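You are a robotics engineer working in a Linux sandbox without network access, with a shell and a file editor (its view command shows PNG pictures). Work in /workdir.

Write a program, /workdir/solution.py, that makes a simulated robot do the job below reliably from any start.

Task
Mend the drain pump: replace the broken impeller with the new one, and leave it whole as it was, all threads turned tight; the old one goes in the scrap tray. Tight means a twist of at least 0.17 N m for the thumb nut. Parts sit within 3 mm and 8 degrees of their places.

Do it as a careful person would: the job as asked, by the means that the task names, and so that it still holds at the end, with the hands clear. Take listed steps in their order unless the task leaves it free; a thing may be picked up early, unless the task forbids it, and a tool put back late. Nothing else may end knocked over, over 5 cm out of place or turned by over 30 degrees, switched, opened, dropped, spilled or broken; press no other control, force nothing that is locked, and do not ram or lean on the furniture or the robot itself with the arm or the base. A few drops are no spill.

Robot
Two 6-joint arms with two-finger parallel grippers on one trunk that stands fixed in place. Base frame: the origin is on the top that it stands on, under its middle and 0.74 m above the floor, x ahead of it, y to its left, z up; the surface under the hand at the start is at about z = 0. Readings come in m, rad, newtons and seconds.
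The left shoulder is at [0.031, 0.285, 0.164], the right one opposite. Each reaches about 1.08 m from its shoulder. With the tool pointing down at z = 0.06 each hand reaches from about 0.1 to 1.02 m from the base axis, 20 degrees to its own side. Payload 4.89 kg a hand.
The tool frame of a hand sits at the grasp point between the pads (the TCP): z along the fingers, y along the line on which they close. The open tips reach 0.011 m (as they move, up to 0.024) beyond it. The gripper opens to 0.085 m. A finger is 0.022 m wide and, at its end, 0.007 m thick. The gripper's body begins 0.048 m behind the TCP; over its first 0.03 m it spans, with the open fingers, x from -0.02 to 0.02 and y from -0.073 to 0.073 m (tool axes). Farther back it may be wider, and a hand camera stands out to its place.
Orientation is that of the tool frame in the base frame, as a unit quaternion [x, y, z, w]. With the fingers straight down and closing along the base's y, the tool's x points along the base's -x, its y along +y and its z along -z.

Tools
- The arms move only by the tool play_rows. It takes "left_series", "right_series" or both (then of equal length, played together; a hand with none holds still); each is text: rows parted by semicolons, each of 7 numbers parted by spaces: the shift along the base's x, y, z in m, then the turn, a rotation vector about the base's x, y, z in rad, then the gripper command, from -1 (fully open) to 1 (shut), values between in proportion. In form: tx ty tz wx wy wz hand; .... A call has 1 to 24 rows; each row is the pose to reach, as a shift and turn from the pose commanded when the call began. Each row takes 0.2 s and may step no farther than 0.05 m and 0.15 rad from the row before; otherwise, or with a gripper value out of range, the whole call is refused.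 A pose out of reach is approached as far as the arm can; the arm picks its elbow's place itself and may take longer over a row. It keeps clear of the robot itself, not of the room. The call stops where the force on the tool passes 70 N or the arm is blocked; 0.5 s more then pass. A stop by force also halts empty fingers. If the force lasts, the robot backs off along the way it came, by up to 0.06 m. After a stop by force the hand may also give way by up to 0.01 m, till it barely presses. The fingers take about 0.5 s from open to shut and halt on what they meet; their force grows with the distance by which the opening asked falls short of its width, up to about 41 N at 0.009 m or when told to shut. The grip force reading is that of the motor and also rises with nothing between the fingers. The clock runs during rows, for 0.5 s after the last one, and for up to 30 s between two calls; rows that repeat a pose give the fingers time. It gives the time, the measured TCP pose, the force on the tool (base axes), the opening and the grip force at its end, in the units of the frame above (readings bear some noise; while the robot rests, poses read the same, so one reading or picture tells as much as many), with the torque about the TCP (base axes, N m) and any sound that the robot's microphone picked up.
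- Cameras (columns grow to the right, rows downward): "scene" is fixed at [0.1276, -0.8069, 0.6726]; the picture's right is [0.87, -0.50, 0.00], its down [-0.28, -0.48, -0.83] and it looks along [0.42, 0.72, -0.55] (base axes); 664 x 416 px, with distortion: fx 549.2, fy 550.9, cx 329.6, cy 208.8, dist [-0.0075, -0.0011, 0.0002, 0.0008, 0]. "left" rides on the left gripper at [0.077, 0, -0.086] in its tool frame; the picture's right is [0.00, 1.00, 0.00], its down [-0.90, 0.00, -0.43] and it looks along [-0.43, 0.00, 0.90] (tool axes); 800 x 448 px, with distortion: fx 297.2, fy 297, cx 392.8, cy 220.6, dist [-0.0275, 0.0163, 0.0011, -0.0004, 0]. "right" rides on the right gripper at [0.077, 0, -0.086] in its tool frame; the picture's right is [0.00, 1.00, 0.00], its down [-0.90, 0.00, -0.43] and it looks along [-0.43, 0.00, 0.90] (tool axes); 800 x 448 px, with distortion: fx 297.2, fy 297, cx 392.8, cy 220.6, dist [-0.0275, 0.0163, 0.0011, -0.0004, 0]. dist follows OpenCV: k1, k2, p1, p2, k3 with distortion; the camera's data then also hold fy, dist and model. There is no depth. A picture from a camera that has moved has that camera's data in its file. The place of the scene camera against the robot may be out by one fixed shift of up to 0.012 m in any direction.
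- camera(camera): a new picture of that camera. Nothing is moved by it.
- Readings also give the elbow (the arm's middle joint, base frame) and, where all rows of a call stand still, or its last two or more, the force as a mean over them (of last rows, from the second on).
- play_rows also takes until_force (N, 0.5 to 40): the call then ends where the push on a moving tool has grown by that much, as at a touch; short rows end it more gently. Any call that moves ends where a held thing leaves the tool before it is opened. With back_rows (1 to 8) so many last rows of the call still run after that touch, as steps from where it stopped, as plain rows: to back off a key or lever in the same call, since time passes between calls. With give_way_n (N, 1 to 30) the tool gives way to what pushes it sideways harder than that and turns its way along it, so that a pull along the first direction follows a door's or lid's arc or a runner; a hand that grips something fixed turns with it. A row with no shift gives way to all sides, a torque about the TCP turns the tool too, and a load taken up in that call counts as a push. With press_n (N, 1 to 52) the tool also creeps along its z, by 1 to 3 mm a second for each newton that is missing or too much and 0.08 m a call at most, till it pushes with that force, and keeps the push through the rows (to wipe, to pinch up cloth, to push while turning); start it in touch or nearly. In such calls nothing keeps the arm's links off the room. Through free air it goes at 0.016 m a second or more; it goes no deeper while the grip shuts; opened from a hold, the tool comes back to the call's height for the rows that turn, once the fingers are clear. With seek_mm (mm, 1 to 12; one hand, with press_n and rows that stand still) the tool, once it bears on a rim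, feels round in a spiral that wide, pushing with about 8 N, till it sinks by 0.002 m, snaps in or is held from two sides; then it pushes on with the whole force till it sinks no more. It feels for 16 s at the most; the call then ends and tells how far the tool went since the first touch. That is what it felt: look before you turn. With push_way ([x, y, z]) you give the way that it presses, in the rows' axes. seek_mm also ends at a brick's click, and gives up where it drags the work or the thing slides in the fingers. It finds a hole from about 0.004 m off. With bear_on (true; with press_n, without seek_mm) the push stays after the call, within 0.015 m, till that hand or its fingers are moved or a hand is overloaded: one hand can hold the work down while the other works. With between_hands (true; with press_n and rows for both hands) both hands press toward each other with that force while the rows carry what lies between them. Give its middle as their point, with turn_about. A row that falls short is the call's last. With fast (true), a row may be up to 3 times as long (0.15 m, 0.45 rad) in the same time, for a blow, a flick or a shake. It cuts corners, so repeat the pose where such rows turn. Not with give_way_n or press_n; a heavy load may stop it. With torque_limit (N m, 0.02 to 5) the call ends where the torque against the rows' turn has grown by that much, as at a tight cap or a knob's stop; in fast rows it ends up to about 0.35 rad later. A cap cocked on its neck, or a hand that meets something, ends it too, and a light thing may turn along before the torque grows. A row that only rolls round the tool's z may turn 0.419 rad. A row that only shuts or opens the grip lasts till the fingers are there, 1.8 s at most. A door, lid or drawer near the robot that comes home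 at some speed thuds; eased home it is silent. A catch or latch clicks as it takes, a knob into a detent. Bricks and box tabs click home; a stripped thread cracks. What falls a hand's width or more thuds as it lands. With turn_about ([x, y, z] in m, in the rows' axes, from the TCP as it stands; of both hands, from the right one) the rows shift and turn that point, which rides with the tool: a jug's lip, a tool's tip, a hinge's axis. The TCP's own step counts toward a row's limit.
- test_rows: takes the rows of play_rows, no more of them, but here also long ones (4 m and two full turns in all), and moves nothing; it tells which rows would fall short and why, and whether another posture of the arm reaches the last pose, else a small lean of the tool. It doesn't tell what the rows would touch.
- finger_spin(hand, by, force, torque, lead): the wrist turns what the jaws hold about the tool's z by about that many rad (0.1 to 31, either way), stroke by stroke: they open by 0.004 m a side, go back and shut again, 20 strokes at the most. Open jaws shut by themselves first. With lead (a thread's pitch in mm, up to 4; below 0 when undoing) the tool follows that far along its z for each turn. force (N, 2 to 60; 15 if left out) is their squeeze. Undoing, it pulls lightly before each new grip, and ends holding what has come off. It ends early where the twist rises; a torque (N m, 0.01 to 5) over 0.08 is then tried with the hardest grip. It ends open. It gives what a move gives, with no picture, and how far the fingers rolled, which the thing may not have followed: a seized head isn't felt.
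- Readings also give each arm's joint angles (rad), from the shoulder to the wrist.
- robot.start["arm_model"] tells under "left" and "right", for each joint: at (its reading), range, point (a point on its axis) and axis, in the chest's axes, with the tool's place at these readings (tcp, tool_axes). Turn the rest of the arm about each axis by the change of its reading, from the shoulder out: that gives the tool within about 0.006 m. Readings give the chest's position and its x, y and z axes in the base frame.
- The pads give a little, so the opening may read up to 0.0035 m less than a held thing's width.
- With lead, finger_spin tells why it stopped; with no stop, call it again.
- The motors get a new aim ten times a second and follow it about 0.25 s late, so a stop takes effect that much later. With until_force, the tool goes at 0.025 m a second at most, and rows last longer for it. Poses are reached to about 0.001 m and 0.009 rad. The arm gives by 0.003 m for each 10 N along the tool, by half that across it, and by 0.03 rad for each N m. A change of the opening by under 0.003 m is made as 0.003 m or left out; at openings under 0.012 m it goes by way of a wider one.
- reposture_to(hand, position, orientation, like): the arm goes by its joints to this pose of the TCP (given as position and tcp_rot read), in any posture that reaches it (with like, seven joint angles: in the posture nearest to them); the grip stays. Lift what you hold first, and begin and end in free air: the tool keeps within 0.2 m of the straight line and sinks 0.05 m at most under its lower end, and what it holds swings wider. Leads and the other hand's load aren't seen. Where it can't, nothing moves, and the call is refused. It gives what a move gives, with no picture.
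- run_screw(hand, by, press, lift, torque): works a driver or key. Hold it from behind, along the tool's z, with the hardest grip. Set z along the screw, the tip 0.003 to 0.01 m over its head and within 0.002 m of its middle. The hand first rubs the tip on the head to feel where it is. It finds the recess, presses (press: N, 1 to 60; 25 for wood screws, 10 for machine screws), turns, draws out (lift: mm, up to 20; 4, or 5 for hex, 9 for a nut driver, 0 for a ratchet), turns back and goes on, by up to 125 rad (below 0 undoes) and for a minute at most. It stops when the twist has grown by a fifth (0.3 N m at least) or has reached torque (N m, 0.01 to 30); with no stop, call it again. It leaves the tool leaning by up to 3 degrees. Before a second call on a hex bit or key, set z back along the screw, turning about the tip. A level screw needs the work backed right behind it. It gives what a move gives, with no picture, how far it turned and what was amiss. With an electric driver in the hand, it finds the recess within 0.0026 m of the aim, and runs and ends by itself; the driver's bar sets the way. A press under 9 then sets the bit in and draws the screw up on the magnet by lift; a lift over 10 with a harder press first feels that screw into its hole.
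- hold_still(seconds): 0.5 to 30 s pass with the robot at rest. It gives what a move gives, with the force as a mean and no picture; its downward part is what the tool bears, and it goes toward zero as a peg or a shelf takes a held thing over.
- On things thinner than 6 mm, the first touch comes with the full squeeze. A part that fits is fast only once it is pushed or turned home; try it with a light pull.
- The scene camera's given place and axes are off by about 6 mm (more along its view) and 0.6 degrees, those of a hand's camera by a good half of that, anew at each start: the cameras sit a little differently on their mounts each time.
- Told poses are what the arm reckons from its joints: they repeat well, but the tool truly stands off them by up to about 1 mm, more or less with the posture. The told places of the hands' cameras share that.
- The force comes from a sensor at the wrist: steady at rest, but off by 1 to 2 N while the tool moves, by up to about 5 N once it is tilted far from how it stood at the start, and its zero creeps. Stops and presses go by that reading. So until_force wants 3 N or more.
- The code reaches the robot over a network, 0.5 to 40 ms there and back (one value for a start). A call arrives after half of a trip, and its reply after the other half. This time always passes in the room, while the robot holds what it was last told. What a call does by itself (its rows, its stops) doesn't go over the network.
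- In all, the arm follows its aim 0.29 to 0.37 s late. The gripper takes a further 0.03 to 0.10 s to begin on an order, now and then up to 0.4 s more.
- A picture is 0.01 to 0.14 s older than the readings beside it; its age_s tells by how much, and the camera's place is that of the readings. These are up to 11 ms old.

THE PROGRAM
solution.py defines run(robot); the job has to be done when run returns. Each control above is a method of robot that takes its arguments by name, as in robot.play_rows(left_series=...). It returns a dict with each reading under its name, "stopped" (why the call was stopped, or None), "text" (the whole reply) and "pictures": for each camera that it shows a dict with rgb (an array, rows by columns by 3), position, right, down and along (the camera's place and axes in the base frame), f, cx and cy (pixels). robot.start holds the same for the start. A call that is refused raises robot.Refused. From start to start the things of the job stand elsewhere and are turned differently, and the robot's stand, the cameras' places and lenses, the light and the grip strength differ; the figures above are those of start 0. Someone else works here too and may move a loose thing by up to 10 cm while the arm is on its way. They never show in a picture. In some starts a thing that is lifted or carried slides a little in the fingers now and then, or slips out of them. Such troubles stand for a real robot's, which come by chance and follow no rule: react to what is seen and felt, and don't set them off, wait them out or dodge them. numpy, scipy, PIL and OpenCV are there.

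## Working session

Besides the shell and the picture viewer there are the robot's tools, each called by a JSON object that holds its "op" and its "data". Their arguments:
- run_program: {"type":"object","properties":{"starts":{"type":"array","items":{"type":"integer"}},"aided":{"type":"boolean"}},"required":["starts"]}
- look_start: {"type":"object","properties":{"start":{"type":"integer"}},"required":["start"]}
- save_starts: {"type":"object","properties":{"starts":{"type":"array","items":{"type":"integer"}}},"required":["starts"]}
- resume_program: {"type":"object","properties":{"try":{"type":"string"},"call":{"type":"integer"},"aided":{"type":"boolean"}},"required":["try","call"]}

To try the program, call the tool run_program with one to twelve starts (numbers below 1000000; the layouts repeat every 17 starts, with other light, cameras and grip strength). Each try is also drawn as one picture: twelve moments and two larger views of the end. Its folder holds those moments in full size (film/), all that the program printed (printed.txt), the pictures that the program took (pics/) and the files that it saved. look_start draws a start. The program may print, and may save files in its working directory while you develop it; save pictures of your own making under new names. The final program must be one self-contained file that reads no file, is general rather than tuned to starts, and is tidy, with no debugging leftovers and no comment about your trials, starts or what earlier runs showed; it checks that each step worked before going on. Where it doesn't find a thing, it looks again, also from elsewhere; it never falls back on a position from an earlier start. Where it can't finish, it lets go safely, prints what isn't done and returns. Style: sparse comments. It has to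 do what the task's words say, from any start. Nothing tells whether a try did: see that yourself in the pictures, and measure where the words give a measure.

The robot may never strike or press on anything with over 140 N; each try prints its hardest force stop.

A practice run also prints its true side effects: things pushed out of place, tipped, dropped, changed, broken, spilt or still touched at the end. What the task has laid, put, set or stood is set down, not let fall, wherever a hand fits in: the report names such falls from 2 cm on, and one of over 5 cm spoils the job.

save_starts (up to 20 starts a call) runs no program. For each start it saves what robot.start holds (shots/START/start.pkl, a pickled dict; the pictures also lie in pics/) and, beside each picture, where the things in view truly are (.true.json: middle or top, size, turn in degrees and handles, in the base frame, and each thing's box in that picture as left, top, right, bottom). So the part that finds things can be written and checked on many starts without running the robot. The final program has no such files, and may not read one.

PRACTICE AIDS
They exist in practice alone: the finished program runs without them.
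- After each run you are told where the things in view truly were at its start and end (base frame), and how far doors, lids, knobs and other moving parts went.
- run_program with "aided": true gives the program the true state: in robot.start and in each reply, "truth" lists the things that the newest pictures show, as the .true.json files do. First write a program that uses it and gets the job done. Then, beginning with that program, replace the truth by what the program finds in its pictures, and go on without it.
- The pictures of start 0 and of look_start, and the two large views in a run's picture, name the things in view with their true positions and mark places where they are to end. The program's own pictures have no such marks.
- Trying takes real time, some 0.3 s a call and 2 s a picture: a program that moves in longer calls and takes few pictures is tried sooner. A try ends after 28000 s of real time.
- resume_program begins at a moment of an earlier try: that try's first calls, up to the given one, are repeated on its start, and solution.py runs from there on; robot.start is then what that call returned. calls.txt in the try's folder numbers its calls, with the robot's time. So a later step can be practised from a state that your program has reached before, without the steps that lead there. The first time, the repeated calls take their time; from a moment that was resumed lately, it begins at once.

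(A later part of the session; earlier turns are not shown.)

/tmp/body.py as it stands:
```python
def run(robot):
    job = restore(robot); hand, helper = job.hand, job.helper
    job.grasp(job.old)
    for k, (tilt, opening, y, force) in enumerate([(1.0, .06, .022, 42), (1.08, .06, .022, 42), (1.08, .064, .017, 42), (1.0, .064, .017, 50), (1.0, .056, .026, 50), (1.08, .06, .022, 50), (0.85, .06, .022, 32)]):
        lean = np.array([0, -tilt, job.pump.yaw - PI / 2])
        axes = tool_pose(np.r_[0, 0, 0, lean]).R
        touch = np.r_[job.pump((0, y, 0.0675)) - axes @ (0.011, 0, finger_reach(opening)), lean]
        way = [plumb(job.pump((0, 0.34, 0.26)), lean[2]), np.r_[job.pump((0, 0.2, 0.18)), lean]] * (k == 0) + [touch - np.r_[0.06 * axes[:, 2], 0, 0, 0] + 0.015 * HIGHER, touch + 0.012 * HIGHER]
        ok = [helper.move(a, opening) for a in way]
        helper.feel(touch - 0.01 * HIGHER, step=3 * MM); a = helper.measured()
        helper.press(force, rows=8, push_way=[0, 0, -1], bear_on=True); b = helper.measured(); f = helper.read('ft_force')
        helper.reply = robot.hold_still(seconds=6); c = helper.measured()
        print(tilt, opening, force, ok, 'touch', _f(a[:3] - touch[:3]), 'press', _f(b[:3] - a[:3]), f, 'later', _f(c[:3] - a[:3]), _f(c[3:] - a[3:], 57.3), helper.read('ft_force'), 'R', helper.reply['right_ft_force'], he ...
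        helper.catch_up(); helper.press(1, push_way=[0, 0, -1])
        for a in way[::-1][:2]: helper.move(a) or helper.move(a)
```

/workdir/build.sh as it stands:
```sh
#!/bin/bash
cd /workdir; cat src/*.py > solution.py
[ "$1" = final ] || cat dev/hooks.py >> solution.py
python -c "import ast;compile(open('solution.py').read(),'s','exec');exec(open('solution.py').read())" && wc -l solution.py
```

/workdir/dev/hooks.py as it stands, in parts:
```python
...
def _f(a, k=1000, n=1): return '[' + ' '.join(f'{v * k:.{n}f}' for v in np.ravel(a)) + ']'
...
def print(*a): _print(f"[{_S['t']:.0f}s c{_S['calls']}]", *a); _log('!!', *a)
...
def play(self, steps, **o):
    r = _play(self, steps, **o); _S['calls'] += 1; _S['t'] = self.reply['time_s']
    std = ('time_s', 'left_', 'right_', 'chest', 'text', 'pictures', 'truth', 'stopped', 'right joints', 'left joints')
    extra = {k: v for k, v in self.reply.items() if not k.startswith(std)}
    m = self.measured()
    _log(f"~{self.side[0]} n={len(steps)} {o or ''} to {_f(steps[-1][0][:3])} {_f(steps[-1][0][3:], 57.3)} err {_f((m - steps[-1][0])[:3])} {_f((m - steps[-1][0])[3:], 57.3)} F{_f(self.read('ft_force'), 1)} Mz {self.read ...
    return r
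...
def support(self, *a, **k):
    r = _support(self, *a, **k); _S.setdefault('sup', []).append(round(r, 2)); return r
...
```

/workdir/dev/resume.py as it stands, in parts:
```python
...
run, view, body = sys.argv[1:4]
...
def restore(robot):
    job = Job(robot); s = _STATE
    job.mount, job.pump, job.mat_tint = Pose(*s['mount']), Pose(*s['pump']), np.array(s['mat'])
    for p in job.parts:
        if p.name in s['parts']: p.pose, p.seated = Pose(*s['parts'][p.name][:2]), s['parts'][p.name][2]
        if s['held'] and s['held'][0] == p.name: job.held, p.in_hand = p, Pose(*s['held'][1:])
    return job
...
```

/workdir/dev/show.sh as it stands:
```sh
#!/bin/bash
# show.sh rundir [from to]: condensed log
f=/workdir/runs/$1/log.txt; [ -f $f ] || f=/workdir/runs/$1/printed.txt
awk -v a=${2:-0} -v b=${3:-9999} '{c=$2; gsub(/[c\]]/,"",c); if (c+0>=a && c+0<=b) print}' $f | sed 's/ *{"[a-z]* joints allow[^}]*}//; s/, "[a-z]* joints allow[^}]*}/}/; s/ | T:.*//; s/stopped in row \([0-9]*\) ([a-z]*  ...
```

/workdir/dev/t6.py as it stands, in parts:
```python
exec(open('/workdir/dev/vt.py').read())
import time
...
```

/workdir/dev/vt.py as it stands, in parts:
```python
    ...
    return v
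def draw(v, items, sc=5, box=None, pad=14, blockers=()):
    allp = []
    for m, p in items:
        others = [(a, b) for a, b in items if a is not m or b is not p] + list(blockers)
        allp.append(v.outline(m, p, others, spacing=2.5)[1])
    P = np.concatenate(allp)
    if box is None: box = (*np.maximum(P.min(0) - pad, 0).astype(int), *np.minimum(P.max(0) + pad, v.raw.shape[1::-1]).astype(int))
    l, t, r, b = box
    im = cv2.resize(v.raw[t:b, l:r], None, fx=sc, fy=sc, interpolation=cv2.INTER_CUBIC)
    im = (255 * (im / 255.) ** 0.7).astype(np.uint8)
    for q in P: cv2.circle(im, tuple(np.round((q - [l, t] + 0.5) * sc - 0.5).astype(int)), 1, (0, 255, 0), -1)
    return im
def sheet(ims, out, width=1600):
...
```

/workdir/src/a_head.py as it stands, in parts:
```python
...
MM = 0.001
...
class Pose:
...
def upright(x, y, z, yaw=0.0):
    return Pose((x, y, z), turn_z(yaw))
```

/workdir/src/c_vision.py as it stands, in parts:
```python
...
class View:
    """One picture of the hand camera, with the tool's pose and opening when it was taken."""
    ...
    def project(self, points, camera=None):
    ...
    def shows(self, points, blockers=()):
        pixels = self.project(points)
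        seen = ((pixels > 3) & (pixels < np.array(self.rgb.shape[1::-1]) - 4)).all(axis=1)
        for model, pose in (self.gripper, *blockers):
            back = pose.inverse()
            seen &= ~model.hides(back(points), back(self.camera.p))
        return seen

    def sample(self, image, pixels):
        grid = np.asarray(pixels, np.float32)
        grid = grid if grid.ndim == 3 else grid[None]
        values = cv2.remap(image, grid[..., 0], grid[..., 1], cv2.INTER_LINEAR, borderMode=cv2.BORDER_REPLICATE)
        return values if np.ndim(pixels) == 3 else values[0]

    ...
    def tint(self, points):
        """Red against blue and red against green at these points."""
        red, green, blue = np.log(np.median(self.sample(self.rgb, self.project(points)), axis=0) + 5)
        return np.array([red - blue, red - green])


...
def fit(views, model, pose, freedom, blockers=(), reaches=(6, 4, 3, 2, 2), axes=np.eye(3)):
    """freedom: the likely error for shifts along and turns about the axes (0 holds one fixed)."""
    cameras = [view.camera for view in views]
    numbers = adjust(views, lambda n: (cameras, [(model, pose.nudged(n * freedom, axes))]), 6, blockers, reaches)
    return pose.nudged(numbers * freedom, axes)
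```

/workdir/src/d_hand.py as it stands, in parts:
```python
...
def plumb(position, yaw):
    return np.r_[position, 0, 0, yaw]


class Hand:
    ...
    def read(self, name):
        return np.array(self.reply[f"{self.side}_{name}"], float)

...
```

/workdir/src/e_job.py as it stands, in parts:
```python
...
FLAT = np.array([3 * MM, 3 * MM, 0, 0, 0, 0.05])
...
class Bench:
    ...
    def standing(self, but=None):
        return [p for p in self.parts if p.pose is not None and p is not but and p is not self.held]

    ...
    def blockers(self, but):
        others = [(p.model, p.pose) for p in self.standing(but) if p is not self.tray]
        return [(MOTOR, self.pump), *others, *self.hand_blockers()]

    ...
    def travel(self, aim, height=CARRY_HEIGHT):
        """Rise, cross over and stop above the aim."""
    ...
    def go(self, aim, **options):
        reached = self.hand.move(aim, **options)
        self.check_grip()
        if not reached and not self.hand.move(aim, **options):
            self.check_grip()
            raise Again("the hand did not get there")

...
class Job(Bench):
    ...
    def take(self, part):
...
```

{"op": "resume_program", "data": {"try": "018_start0", "call": 136, "aided": true}}

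```text
start 0: the program ran to its end; ended at 417 s after 71 calls; force stops 0; side effects: drain pump worn is still touched; picture: runs/019_start0/film.png
truly, at the start (base frame, m): pump housing middle [0.376, -0.07, 0.104], turned -90.0 degrees; clamp plate middle [0.394, -0.07, 0.111], turned -90.0 degrees; new impeller middle [0.389, 0.116, 0.022], turned -21.0 degrees; thumb nut middle [0.394, -0.014, 0.117], turned -90.0 degrees; thumb nut middle [0.394, -0.126, 0.117], turned -90.0 degrees; scrap tray top [0.434, -0.29, 0.013], turned -90.0 degrees; pump leaflet middle [0.631, -0.095, 0.133], turned -89.0 degrees; pump motor middle [0.391, -0.07, 0.066], turned -90.0 degrees; pump board middle [0.364, -0.07, 0.009], turned -90.0 degrees; scrap tray middle [0.434, -0.29, 0.022], turned -90.0 degrees
truly, at the end (base frame, m): pump housing middle [0.247, -0.228, 0.042], turned -90.0 degrees; clamp plate middle [0.265, 0.087, 0.016], turned -90.0 degrees; new impeller middle [0.39, 0.113, 0.022], turned -21.0 degrees; thumb nut middle [0.265, -0.032, 0.017], turned 162.0 degrees; thumb nut middle [0.265, -0.108, 0.017], turned 163.0 degrees; broken impeller middle [0.394, -0.074, 0.086], turned -92.0 degrees; scrap tray top [0.434, -0.294, 0.013], turned -90.0 degrees; pump motor middle [0.391, -0.074, 0.066], turned -90.0 degrees; pump board middle [0.364, -0.074, 0.009], turned -90.0 degrees; pump leaflet middle [0.631, -0.095, 0.133], turned -89.0 degrees; scrap tray middle [0.434, -0.294, 0.022], turned -90.0 degrees
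[300s c14] 1.0 0.06 42 [True, True, True, True] touch [0.0 -0.1 1.3] press [0.2 0.5 -0.4] [-1.8 -1.8 41.6] later [0.2 0.6 -0.4] [0.1 -1.6 -0.4] [-1.6 -1.7 41.7] R [-0.4, 0.2, 1.0] None
[317s c22] 1.08 0.06 42 [True, True] touch [-0.3 -0.4 1.2] press [-0.2 0.9 -0.4] [-3.8  0.9 41.9] later [-0.1 0.9 -0.5] [-0.0 -1.8 -0.6] [-3.6  0.9 41.7] R [0.1, -0.3, 0.7] None
[335s c30] 1.08 0.064 42 [True, True] touch [-0.1 -0.1 1.3] press [-0.7 0.7 -1.0] [-1.9  0.2 42. ] later [-0.8 0.7 -1.1] [-1.0 -1.6 0.4] [-1.8 -0.7 42. ] R [0.4, -0.2, 0.7] None
[353s c38] 1.0 0.064 50 [True, True] touch [0.4 0.4 1.3] press [-1.6 0.1 -1.4] [-3.9  1.3 48.7] later [-1.7 0.1 -1.5] [-1.1 -1.5 0.4] [-4.3  1.  48.3] R [0.3, -0.3, 0.8] None
[371s c46] 1.0 0.056 50 [True, True] touch [0.2 -0.1 1.2] press [0.5 5.7 -14.3] [-1.5 18.5 28.5] later [0.8 8.5 -27.2] [1.5 -1.7 -0.7] [-0.3 28.4 33.1] R [0.5, -4.7, 0.3] None
[389s c54] 1.08 0.06 50 [True, True] touch [0.2 0.8 0.9] press [-0.2 1.3 -4.2] [-2.5  6.  48.9] later [-0.2 1.1 -4.3] [3.2 -1.7 -2.3] [-2.4  5.  48.6] R [2.5, 1.7, -0.6] None
[406s c61] 0.85 0.06 32 [True, True] touch [0.0 0.3 -0.4] press [0.1 2.2 -4.6] [-4.4  9.5 30.9] later [0.2 2.2 -4.8] [0.2 -0.9 -0.5] [-4.3  9.6 30.6] R [0.7, 1.5, -1.0] None
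```

```bash
cd /workdir && python - <<'E'
s=open('/tmp/body.py').read()
a=s.index('for k, (tilt'); b=s.index('\n',a)
s=s[:a]+"for k, (tilt, opening, y, force, x) in enumerate([(1.05, .06, .018, 46, 0), (1.05, .06, .015, 46, 0), (1.05, .06, .018, 46, .002), (1.05, .06, .018, 46, -.002), (1.05, .06, .012, 46, 0), (1.05, .06, .021, 46, 0.002), (1.05, .06, .015, 52, -0.002), (1.05, .063, .015, 52, 0), (1.05, .057, .018, 52, 0), (1.05, .06, .018, 52, 0)]):"+s[b:]
s=s.replace('job.pump((0, y, 0.0675))','job.pump((x, y, 0.0675))').replace('print(tilt, opening, force, ok,','print(x, y, opening, force,').replace("_f(b[:3] - a[:3]), f, 'later', ","").replace(", helper.reply['stopped']","")
open('/tmp/body.py','w').write(s)
E
python dev/resume.py 018_start0 25 /tmp/body.py
```

```text
(no output)
```

{"op": "resume_program", "data": {"try": "018_start0", "call": 136, "aided": true}}

```text
start 0: the program ran to its end; ended at 468 s after 92 calls; force stops 0; side effects: drain pump worn is still touched; picture: runs/020_start0/film.png
truly, at the start (base frame, m): pump housing middle [0.376, -0.07, 0.104], turned -90.0 degrees; clamp plate middle [0.394, -0.07, 0.111], turned -90.0 degrees; new impeller middle [0.389, 0.116, 0.022], turned -21.0 degrees; thumb nut middle [0.394, -0.014, 0.117], turned -90.0 degrees; thumb nut middle [0.394, -0.126, 0.117], turned -90.0 degrees; scrap tray top [0.434, -0.29, 0.013], turned -90.0 degrees; pump leaflet middle [0.631, -0.095, 0.133], turned -89.0 degrees; pump motor middle [0.391, -0.07, 0.066], turned -90.0 degrees; pump board middle [0.364, -0.07, 0.009], turned -90.0 degrees; scrap tray middle [0.434, -0.29, 0.022], turned -90.0 degrees
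truly, at the end (base frame, m): pump housing middle [0.247, -0.223, 0.042], turned -90.0 degrees; clamp plate middle [0.264, 0.092, 0.016], turned -90.0 degrees; new impeller middle [0.389, 0.118, 0.022], turned -21.0 degrees; thumb nut middle [0.264, -0.027, 0.017], turned 162.0 degrees; thumb nut middle [0.264, -0.102, 0.017], turned 163.0 degrees; broken impeller middle [0.394, -0.067, 0.086], turned -89.0 degrees; scrap tray top [0.434, -0.288, 0.013], turned -90.0 degrees; pump motor middle [0.391, -0.067, 0.066], turned -90.0 degrees; pump board middle [0.364, -0.068, 0.009], turned -90.0 degrees; pump leaflet middle [0.631, -0.095, 0.133], turned -89.0 degrees; scrap tray middle [0.434, -0.288, 0.022], turned -90.0 degrees
[300s c14] 0 0.018 0.06 46 touch [-0.4 0.1 1.1] press [0.6 -3.2 -6.5] [0.6 -1.1 -0.8] [  1.3 -13.8  45.4] R [-0.9, 1.3, 0.8]
[317s c21] 0 0.015 0.06 46 touch [0.4 1.9 1.1] press [0.1 -2.5 -6.3] [1.3 -1.3 -0.8] [  2.  -10.1  45.3] R [-0.9, 1.0, 0.6]
[335s c28] 0.002 0.018 0.06 46 touch [0.0 1.7 1.3] press [2.4 0.3 -2.3] [3.4 -1.6 -1.4] [ 5.1 -3.5 43.4] R [-0.5, 0.7, 0.7]
[352s c35] -0.002 0.018 0.06 46 touch [0.0 0.0 1.4] press [-1.6 -0.1 -2.3] [-2.3 -2.2 0.9] [-4.4 -2.6 46. ] R [0.2, 0.3, 0.8]
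[369s c42] 0 0.012 0.06 46 touch [0.5 0.4 0.2] press [0.1 -1.4 -5.0] [-0.0 -1.3 -0.3] [-0.6 -3.9 47.1] R [0.7, 0.8, 0.6]
[386s c49] 0.002 0.021 0.06 46 touch [-0.6 0.3 1.3] press [1.2 -2.1 -4.6] [2.2 -1.8 -1.7] [  1.3 -11.3  47.1] R [0.0, 1.4, 0.6]
[404s c57] -0.002 0.015 0.06 52 touch [0.8 0.4 1.1] press [0.6 -2.6 -7.0] [1.6 -1.9 -0.9] [  4.9 -17.6  52.5] R [-0.6, 1.2, 0.8]
[422s c64] 0 0.015 0.063 52 touch [0.0 -0.1 1.4] press [0.2 -1.3 -6.8] [0.1 -1.7 -0.4] [-0.4 -9.9 53.6] R [-0.4, 1.2, 0.7]
[439s c72] 0 0.018 0.057 52 touch [-0.4 0.3 0.9] press [0.8 -2.5 -6.0] [1.1 -1.7 -0.9] [  1.  -11.7  54.2] R [-0.2, -0.7, 0.9]
[457s c79] 0 0.018 0.06 52 touch [0.0 1.9 0.8] press [-0.2 -4.8 -6.6] [1.0 -1.3 -0.9] [  1.1 -15.5  50. ] R [-0.2, -2.5, 0.7]
```

```bash
cd /workdir && cat > dev/rv.py <<'E'
# helpers to replay saved views with the current sources
import sys, pickle, glob
for f in sorted(glob.glob('/workdir/src/*.py')): exec(compile(open(f).read(), f, 'exec'))
_vt = open('/workdir/dev/vt.py').read(); exec(_vt[_vt.index('def draw'):_vt.index('def six')])
class Fake:
    def __init__(s, d):
        hq = Rotation.from_matrix(d['helper'][1]).as_quat()
        s.start = {'right_position': d['p'], 'right_tcp_rot': d['q'], 'right_finger_gap': d['gap'], 'right_finger_force': 0, 'right_joint angles': [0.6] + [0] * 6,
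                   'left_position': d['helper'][0], 'left_tcp_rot': hq, 'left_finger_gap': d['helper'][2], 'left_finger_force': 0, 'left_joint angles': [0] * 7}
def load(f):
    d = pickle.load(open(f, 'rb')); job = Job(Fake(d))
    job.mount, job.mat_tint = Pose(*d['mount']), d['mat']; job.pump = d['pump'] and Pose(*d['pump'])
    for p in job.parts:
        if p.name in d['parts']: p.pose, p.seated = Pose(*d['parts'][p.name][:2]), d['parts'][p.name][2]
        if d['held'] and d['held'][0] == p.name: job.held, p.in_hand = p, Pose(*d['held'][1:])
    rgb = cv2.imread(f[:-3] + 'png')[..., ::-1].copy()
    v = View(dict(d['pic'], rgb=rgb), job.hand.tool, d['gap'], job.mount); v.raw, v.d = rgb, d
    return job, v
def F(a, k=1000, n=1): return '[' + ' '.join(f'{x * k:.{n}f}' for x in np.ravel(a)) + ']'
E
python - <<'E'
exec(open('/workdir/dev/rv.py').read())
import collections
R=collections.defaultdict(list)
for run in sorted(glob.glob('/workdir/runs/01[68]_start*')):
    for f in sorted(glob.glob(run+'/v*.pkl'))[8::2]:
        job,v=load(f)
        for p in job.standing():
            if p.seated: continue
            b=job.blockers(p)
            if not v.shows(p.pose(p.face),b).all(): continue
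            pose=fit([v],p.model,p.pose,FLAT*(1,1,1,1,1,p.period>0),b,(3,2))
            if v.support(p.model,pose,b)<0.55: continue
            rgb=np.median(v.sample(v.rgb,v.project(pose(p.face))),axis=0)
            R[p.name.split()[-1] if 'nut' in p.name else p.name].append((*(v.tint(pose(p.face))-job.mat_tint),*rgb,int(run.split('start')[1]),int(f[-7:-4])))
for k,a in R.items():
    a=np.array(a); print(k,len(a),'rb',np.percentile(a[:,0],[0,5,50,95,100]).round(2),'rg',np.percentile(a[:,1],[0,5,50,95,100]).round(2))
    if k=='nut': print(a[np.argsort(a[:,0])[:6]].round(2))
E
```

```text
new impeller 71 rb [-0.08 -0.06 -0.01  0.04  0.05] rg [-0.03 -0.    0.02  0.05  0.06]
nut 224 rb [0.06 0.88 1.27 1.42 1.54] rg [0.02 0.15 0.27 0.32 0.39]
[[6.0000e-02 2.0000e-02 2.5355e+02 2.5347e+02 2.3643e+02 5.0000e+00
  3.7000e+01]
 [6.6000e-01 9.0000e-02 2.2475e+02 2.0607e+02 1.0542e+02 6.0000e+00
  5.7000e+01]
 [6.8000e-01 9.0000e-02 2.0831e+02 1.9102e+02 9.4630e+01 6.0000e+00
  1.5000e+01]
 [6.9000e-01 1.0000e-01 2.2631e+02 2.0589e+02 1.0243e+02 6.0000e+00
  5.9000e+01]
 [6.9000e-01 9.0000e-02 2.2576e+02 2.0617e+02 1.0175e+02 6.0000e+00
  6.3000e+01]
 [7.0000e-01 1.0000e-01 2.1058e+02 1.9096e+02 9.4080e+01 6.0000e+00
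  6.1000e+01]]
clamp plate 47 rb [-0.22 -0.19 -0.04  0.06  0.07] rg [-0.08 -0.08  0.    0.06  0.07]
broken impeller 86 rb [0.43 0.53 0.65 0.72 0.74] rg [0.19 0.25 0.32 0.35 0.37]
scrap tray 27 rb [0.69 0.72 0.86 0.96 1.09] rg [0.73 0.74 0.88 0.95 1.03]
housing 14 rb [-0.16 -0.14 -0.09 -0.05 -0.05] rg [-0.04 -0.04 -0.01  0.    0.  ]
```

```bash
cd /workdir && python - <<'E'
exec(open('/workdir/dev/rv.py').read())
ims=[]
for f in ['018_start6/v024','018_start6/v056','018_start6/v058','016_start5/v037']:
    job,v=load(f'runs/{f}.pkl'); 
    for p in job.nuts:
        if p.seated or not v.shows(p.pose(p.face)).all(): continue
        c=v.project(p.pose(p.face)).mean(0).astype(int)
        print(f,p.name,(v.tint(p.pose(p.face))-job.mat_tint).round(2), np.median(v.sample(v.rgb,v.project(p.pose(p.face))),axis=0))
        ims.append(cv2.resize(v.raw[max(c[1]-35,0):c[1]+35,max(c[0]-35,0):c[0]+35],None,fx=3,fy=3))
sheet(ims,'/tmp/m.png')
E
```

```text
018_start6/v024 right thumb nut [0.27 0.  ] [219.38446 219.84656 154.41241]
018_start6/v024 left thumb nut [0.54 0.06] [220.80826 207.31198 116.46457]
018_start6/v056 left thumb nut [0.31 0.01] [218.36755 217.20695 146.70328]
018_start6/v058 left thumb nut [0.28 0.01] [221.02802 220.03433 152.6171 ]
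016_start5/v037 right thumb nut [1.26 0.28] [154.05832  117.40212   39.665344]
016_start5/v037 left thumb nut [0.07 0.02] [253.58986 253.61873 233.41513]
```

View /tmp/m.png

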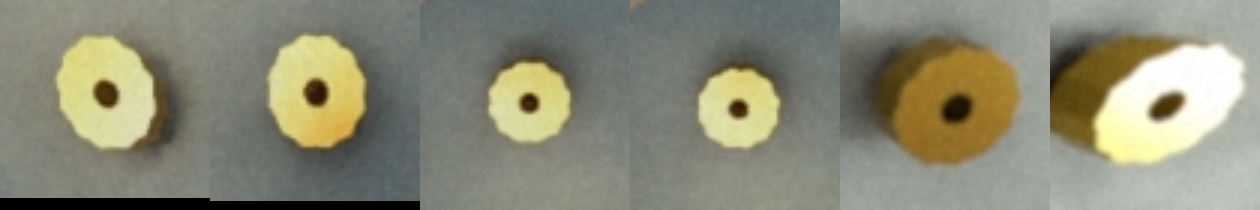

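```bash
cd /workdir && for s in 0 1 2 3 4 6 7; do echo -n "$s: "; grep HELD runs/018_start$s/log.txt | sed 's/.*HELD [a-z]* \([a-z]\)[a-z]* \[\([^ ]*\) \([^ ]*\) \([^ ]*\)\] tilt \([0-9]*\).*/\1\2,\4,\5/' | tr '\n' ' '; echo; done; sed -n 1,3p runs/018_start3/calls.txt; grep -h "follow_slide.*True" runs/018_start*/log.txt | wc -l
```

```text
0: n-0.1,19.5,0 n-0.2,19.0,0 p0.6,17.0,0 h18.6,31.1,0 i1.2,27.3,3 i-0.7,27.1,0 i0.1,27.3,0 h16.3,31.6,0 h16.3,31.4,0 p0.4,17.9,0 p0.5,17.0,0 n0.5,19.3,0 n0.5,18.9,0 n0.1,18.4,1 n-0.2,18.8,0 
1: n-0.2,19.5,0 n-0.1,19.3,1 p-1.1,17.2,0 h16.6,30.9,0 i-0.9,28.2,0 i-1.2,26.6,0 i-1.0,26.7,0 h15.7,31.0,1 h15.7,31.2,1 p-1.0,16.8,0 p-1.4,16.4,2 n-0.5,18.0,0 n0.0,17.6,0 n-3.1,17.9,1 n-3.0,17.6,1 
2: n0.2,19.2,0 n0.3,18.8,0 p0.7,17.2,0 h17.9,32.9,0 i0.8,27.7,0 i-1.4,27.9,0 i-1.5,28.3,1 h10.7,31.4,0 h9.7,31.9,0 p1.8,18.0,0 p1.9,17.4,0 n0.6,19.7,1 n-0.0,19.2,1 n-0.9,18.6,0 n-0.3,19.0,0 
3: n-0.1,20.3,0 n-0.2,20.7,0 p0.0,17.8,0 h18.7,32.8,0 i-0.8,28.2,0 i0.7,29.1,0 i0.5,29.0,0 h9.0,31.3,1 h8.9,32.3,0 p-0.4,17.5,0 p-0.5,17.6,0 n-0.1,19.8,0 n0.4,19.7,0 n-1.4,17.9,0 n-1.0,17.9,0 
4: n0.4,17.4,0 n0.3,17.4,0 p-1.5,16.2,0 h16.1,30.8,0 i-2.3,27.2,0 i-1.7,26.0,0 i-1.6,26.0,0 h14.8,30.4,0 h15.1,29.8,1 p-2.4,16.4,0 p-1.6,16.3,1 n-0.3,18.0,0 n-0.6,17.9,0 n-0.2,18.3,0 n0.4,18.8,0 
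6: n0.6,19.3,0 n-0.2,19.2,0 p0.7,17.8,0 h18.6,32.7,0 i0.7,28.9,0 i0.5,27.9,0 i0.9,28.6,0 h11.6,31.8,0 h10.9,32.3,0 p0.4,17.2,0 p0.5,18.2,0 n1.0,19.1,0 n0.7,19.7,0 
7: n0.5,19.6,0 n0.6,19.5,0 p2.3,17.5,0 h18.1,31.3,0 i0.9,27.8,1 i0.0,27.9,0 i0.4,27.8,0 h11.5,32.4,0 h11.1,32.0,0 p1.3,17.9,0 p1.7,17.7,2 n0.6,19.6,0 n0.0,19.2,0 n0.8,19.4,0 n0.4,19.1,0 
1 1.3 s play_rows
2 2.7 s play_rows
3 5.9 s play_rows
44
```

```bash
cd /workdir && dev/show.sh 018_start1 | awk '/> grasp left thumb nut/{n++} n==2' | head -34 | sed 's/ to \[\([^]]*\)\] \[[^ ]* [^ ]* \([^]]*\)\]/ \1 \2/; s/\(err \[[^]]*\]\) \[[^]]*\]/\1/; s/Mz [^ ]* //' | cut -c1-190; grep -E "LOOK v0(5[6-9]|6[0-2])" runs/018_start1/log.txt | grep -o "v0[0-9]*\|thumb nut \[[^]]*\]" | tr '\n' ' '
```

```text
[539s c293] > grasp left thumb nut
[540s c294]  ~r n=3  391.1 -126.5 207.6 -112.6 err [-0.5 0.4 0.5] F[-0.2 0.2 -0.2] gap 34.0  
[543s c295]  ~r n=12  262.2 -30.0 207.6 -30.6 err [-0.7 0.7 0.4] F[-0.5 -0.4 0.1] gap 34.0  
[543s c296]  LOOK v058
[543s c296]  = spot left thumb nut -> True sup [0.85, 0.26, 0.44, 0.28, 0.37, 0.31, 0.84] [260.9 -28.9 7.6] yaw -0.0 tilt 0.0
[544s c297]  ~r n=2  260.9 -28.9 207.6 -30.0 err [-0.1 0.3 0.4] F[-0.5 -0.2 0.0] gap 34.0  
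[546s c298]  ~r n=5  260.9 -28.9 58.9 -30.0 err [-0.2 0.1 0.3] F[-0.8 -0.2 0.6] gap 34.0  
[546s c299]  LOOK v059
[546s c299]  = spot left thumb nut -> True sup [0.73, 0.16, 0.14, 0.15, 0.13, 0.11, 0.73] [261.6 -28.9 7.6] yaw -0.0 tilt 0.0
[547s c300]  ~r n=2  261.6 -28.9 50.9 -30.0 err [-0.8 0.1 0.1] F[-0.5 -0.2 0.4] gap 34.0  
[549s c301]  ~r n=5 {'until_force': 6} 261.6 -28.9 35.1 -30.0 err [-0.7 0.4 0.2] F[-0.4 -0.2 0.2] gap 34.0  
[550s c302]  ~r n=2  261.6 -28.9 35.1 -30.0 err [-0.8 0.3 0.1] F[-0.7 -0.3 0.2] gap 24.1  
[550s c303]  LOOK v060
[550s c303] = hold left thumb nut ->  sup [] in hand [-1.3 -0.9 27.6] [0.1 -0.1 -29.7]
[550s c303] > lift left thumb nut
[551s c304]  ~r n=3 {'until_force': 6} 261.6 -28.9 39.1 -30.0 err [-0.9 0.3 -0.0] F[-0.6 -0.1 -0.5] gap 24.1  
[551s c304] > insert left thumb nut
[553s c305]  ~r n=6  261.6 -28.9 207.6 -30.0 err [-0.7 -0.1 1.1] F[-0.5 -0.1 -0.2] gap 24.1  
[555s c306]  ~r n=5  390.0 -13.6 207.6 0.3 err [-0.1 0.1 0.3] F[-1.0 -0.3 -0.7] gap 24.1  
[555s c307]  HELD thumb nut [-3.1 0.5 17.9] tilt 1 yaw -165.0
[555s c307]  LOOK v061
[555s c307]  = follow_slide left thumb nut -> False sup [0.77, 0.74, 0.43, 0.4, 0.75, 0.57, 0.28, 0.77, 0.76] in hand [-1.3 -0.9 27.6] [0.1 -0.1 -29.7]
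[555s c307]  = measure_pump  -> True sup [0.59] [391.3 -71.5 7.6] yaw -0.6 tilt 0.0 housing[-0.3 0.8 -0.0]-0.2 clamp p[2.6 0.7 -0.0]0.3 right t[-0.0 0.0 0.3]-0.6 new imp[0.0 0.0 -0.0]-0.9
[556s c308]  ~r n=3  390.7 -14.6 161.2 -0.2 err [-0.6 -0.1 0.4] F[-0.2 -0.2 -0.1] gap 24.1  
[556s c309]  HELD thumb nut [-3.0 -0.4 17.6] tilt 1 yaw -165.0
[556s c309]  LOOK v062
[556s c309]  = follow_slide left thumb nut -> False sup [0.74, 0.7, 0.38, 0.33, 0.68, 0.5, 0.36, 0.74, 0.69] in hand [-1.3 -0.9 27.6] [0.1 -0.1 -29.7]
[558s c310]  ~r n=2  390.7 -14.6 153.2 -0.2 err [-0.6 0.2 -0.3] F[-0.7 0.0 -0.1] gap 24.1  
[560s c311]  ~r n=10 {'until_force': 5.0} 390.7 -14.6 136.3 -0.2 err [-0.1 0.4 4.8] F[-0.7 -0.4 0.3] gap 24.1 NOT r8 force
[561s c312] ~r n=2  390.6 -14.2 141.1 0.0 err [0.0 0.0 0.0] F[-0.5 0.1 0.1] gap 34.0  
[562s c313] ~r n=3  390.6 -14.2 171.1 0.0 err [0.4 0.1 0.7] F[-0.2 0.1 -0.2] gap 34.0  
[563s c314] ~r n=2  390.6 -14.2 207.6 0.0 err [0.2 -0.1 0.6] F[-0.5 -0.1 -0.4] gap 34.0  
[563s c315] LOOK v063
[563s c315] = measure_pump  -> True sup [0.57] [391.3 -71.8 7.6] yaw -0.5 tilt 0.0 housing[-0.5 0.8 -0.0]-0.0 clamp p[2.7 0.5 -0.0]-0.1 right t[0.0 0.0 0.3]-0.5 left th[0.0 -0.0 6.1]29.7 new
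v056 thumb nut [264 -29 17] thumb nut [393 -126 123] v057 thumb nut [264 -29 17] thumb nut [393 -126 123] v058 thumb nut [264 -29 17] thumb nut [393 -126 117] v059 thumb nut [264 -29 17] thumb nut [393 -126 117] v060 thumb nut [263 -30 17] thumb nut [393 -126 117] v061 thumb nut [393 -13 190] thumb nut [393 -126 117] v062 thumb nut [393 -15 144] thumb nut [393 -126 117] 
```

```bash
cd /workdir && cat > /tmp/body.py <<'E'
def truth_of(job, part, near):
    r = job.robot.camera(camera='right')['truth']
    c = [t for t in r if 'centre' in t and t['name'].split()[-1] == part.name.split()[-1]]
    return min(c, key=lambda t: np.linalg.norm(np.array(t['centre'][:2]) - near[:2]))
def run(robot):
    job = restore(robot); hand = job.hand
    for part, home in ((job.nuts[0], (0.27, -0.12)), (job.new, (0.42, 0.13)), (job.housing, (0.28, -0.225)), (job.plate, (0.27, 0.12)), (job.nuts[1], (0.27, -0.04))):
        out = []
        for h, v in ((0.04, 0.1), (0.12, 0.0), (0.12, 0.05), (0.04, 0.2), (0.12, 0.1), (0.17, 0.1), (0.12, 0.2), (0.17, 0.2)):
            try:
                job.take(part)
            except (Stuck, Again) as e:
                out.append(str(e)); break
            a = hand.aim.copy(); a[2] = 0.009 + h + part.grip; job.go(a)
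            a[:2] = home[0], home[1] - v * 0.7; job.go(a)
            rows = [(a + np.array([0, v * 0.2 * k, 0, 0, 0, 0]), 0.0 if k < 3 else part.opening) for k in range(1, 6)]
            hand.play(rows); job.held = None
            job.travel(plumb((*home, 0), 0), 0.22)
            t = truth_of(job, part, np.array(home))
            out.append(f"h{h} v{v}: tilt {t['tilt']} d {_f(np.array(t['centre'][:2]) - home, n=0)}")
            part.pose = upright(*t['centre'][:2], 0.009, part.pose.yaw)
            if t['tilt'] > 5: 
                part.pose = upright(*t['centre'][:2], 0.009); break
        print(part.name, '; '.join(out))
E
python dev/resume.py 018_start0 25 /tmp/body.py
```

```text
(no output)
```

{"op": "resume_program", "data": {"try": "018_start0", "call": 136, "aided": true}}

```text
start 0: the program ran to its end; ended at 710 s after 349 calls; force stops 0; side effects: drain pump yoke was dropped, not set down; picture: runs/021_start0/film.png
truly, at the start (base frame, m): pump housing middle [0.376, -0.07, 0.104], turned -90.0 degrees; clamp plate middle [0.394, -0.07, 0.111], turned -90.0 degrees; new impeller middle [0.389, 0.116, 0.022], turned -21.0 degrees; thumb nut middle [0.394, -0.014, 0.117], turned -90.0 degrees; thumb nut middle [0.394, -0.126, 0.117], turned -90.0 degrees; scrap tray top [0.434, -0.29, 0.013], turned -90.0 degrees; pump leaflet middle [0.631, -0.095, 0.133], turned -89.0 degrees; pump motor middle [0.391, -0.07, 0.066], turned -90.0 degrees; pump board middle [0.364, -0.07, 0.009], turned -90.0 degrees; scrap tray middle [0.434, -0.29, 0.022], turned -90.0 degrees
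truly, at the end (base frame, m): pump housing middle [0.267, -0.264, 0.042], turned -91.0 degrees; clamp plate middle [0.272, 0.068, 0.016], turned -90.0 degrees; new impeller middle [0.416, 0.096, 0.027], turned -26.0 degrees; thumb nut middle [0.276, -0.006, 0.02], turned 171.0 degrees; thumb nut middle [0.23, -0.119, 0.017], turned 20.0 degrees; broken impeller middle [0.394, -0.069, 0.086], turned -90.0 degrees; scrap tray top [0.434, -0.29, 0.013], turned -90.0 degrees; pump motor middle [0.391, -0.069, 0.066], turned -90.0 degrees; pump board middle [0.364, -0.07, 0.009], turned -90.0 degrees; scrap tray middle [0.434, -0.29, 0.022], turned -90.0 degrees; pump leaflet middle [0.631, -0.095, 0.133], turned -89.0 degrees
[318s c30] right thumb nut h0.04 v0.1: tilt 0 d [-1 -30]; h0.12 v0.0: tilt 180 d [-40 1]
[336s c46] new impeller h0.04 v0.1: tilt 25 d [-4 -34]
[500s c174] housing h0.04 v0.1: tilt 0 d [-17 -31]; h0.12 v0.0: tilt 0 d [-13 1]; h0.12 v0.05: tilt 0 d [-13 -12]; h0.04 v0.2: tilt 0 d [-15 -58]; h0.12 v0.1: tilt 0 d [-12 -30]; h0.17 v0.1: tilt 0 d [-13 -25]; h0.12 v0.2: tilt 0 d [-12 -42]; h0.17 v0.2: tilt 0 d [-13 -39]
[677s c299] clamp plate h0.04 v0.1: tilt 0 d [0 -31]; h0.12 v0.0: tilt 0 d [0 -1]; h0.12 v0.05: tilt 0 d [1 -14]; h0.04 v0.2: tilt 0 d [0 -59]; h0.12 v0.1: tilt 0 d [1 -28]; h0.17 v0.1: tilt 0 d [-1 -30]; h0.12 v0.2: tilt 0 d [0 -43]; h0.17 v0.2: tilt 0 d [2 -52]
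[710s c328] left thumb nut h0.04 v0.1: tilt 0 d [1 -36]; h0.12 v0.0: tilt 166 d [6 34]
```

```bash
cd /workdir && python - <<'E'
exec(open('/workdir/dev/rv.py').read())
job,v=load('runs/018_start0/v026.pkl')
from scipy.optimize import least_squares
for px in [(245,140),(311,168),(408,140),(475,167),(152,239),(184,303),(541,237),(566,301)]:
    p=np.array(px)/2.4+(240,20)
    r=least_squares(lambda a: v.project(job.pump(np.r_[a,8]*MM)[None])[0]-p,[0,-50.]).x
    print(px,r.round(1))
E
for s in 0 1 2 3 7; do echo -n "$s: "; dev/show.sh 018_start$s | awk '/> tighten/{printf "| %s ", $4} /~r n=1 /{m=$0; sub(/.*Mz /,"",m); sub(/ .*/,"",m); last=m; n++} /~r n=2 .*gap 3[34]/{if(n){printf "%d steps %s ", n, last}; n=0}'; echo; done
```

```text
(245, 140) [ 29.8 -78. ]
(311, 168) [ 12.9 -71.3]
(408, 140) [-12.4 -78. ]
(475, 167) [-30.2 -71.6]
(152, 239) [ 56.9 -53.5]
(184, 303) [ 50.  -36.1]
(541, 237) [-49.5 -54. ]
(566, 301) [-58.3 -36.7]
0: | tighten 28 steps 0.11 | tighten 18 steps 0.15 | tighten 2 steps 0.27 | tighten 4 steps 0.25 | tighten 1 steps 0.29 
1: 1 steps 0.01 | tighten 30 steps 0.12 | tighten 15 steps 0.22 | tighten 3 steps 0.3 | tighten 5 steps 0.34 | tighten 2 steps 0.35 
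2: 1 steps 0.02 | tighten 32 steps 0.13 | tighten 20 steps 0.16 | tighten 2 steps 0.34 | tighten 8 steps 0.27 | tighten 1 steps 0.38 
3: 1 steps 0.0 | tighten 28 steps 0.1 | tighten 17 steps 0.22 | tighten 1 steps 0.25 | tighten 2 steps 0.29 
7: 1 steps 0.04 | tighten 36 steps 0.13 | tighten 18 steps 0.23 | tighten 1 steps 0.33 | tighten 2 steps 0.27 
```

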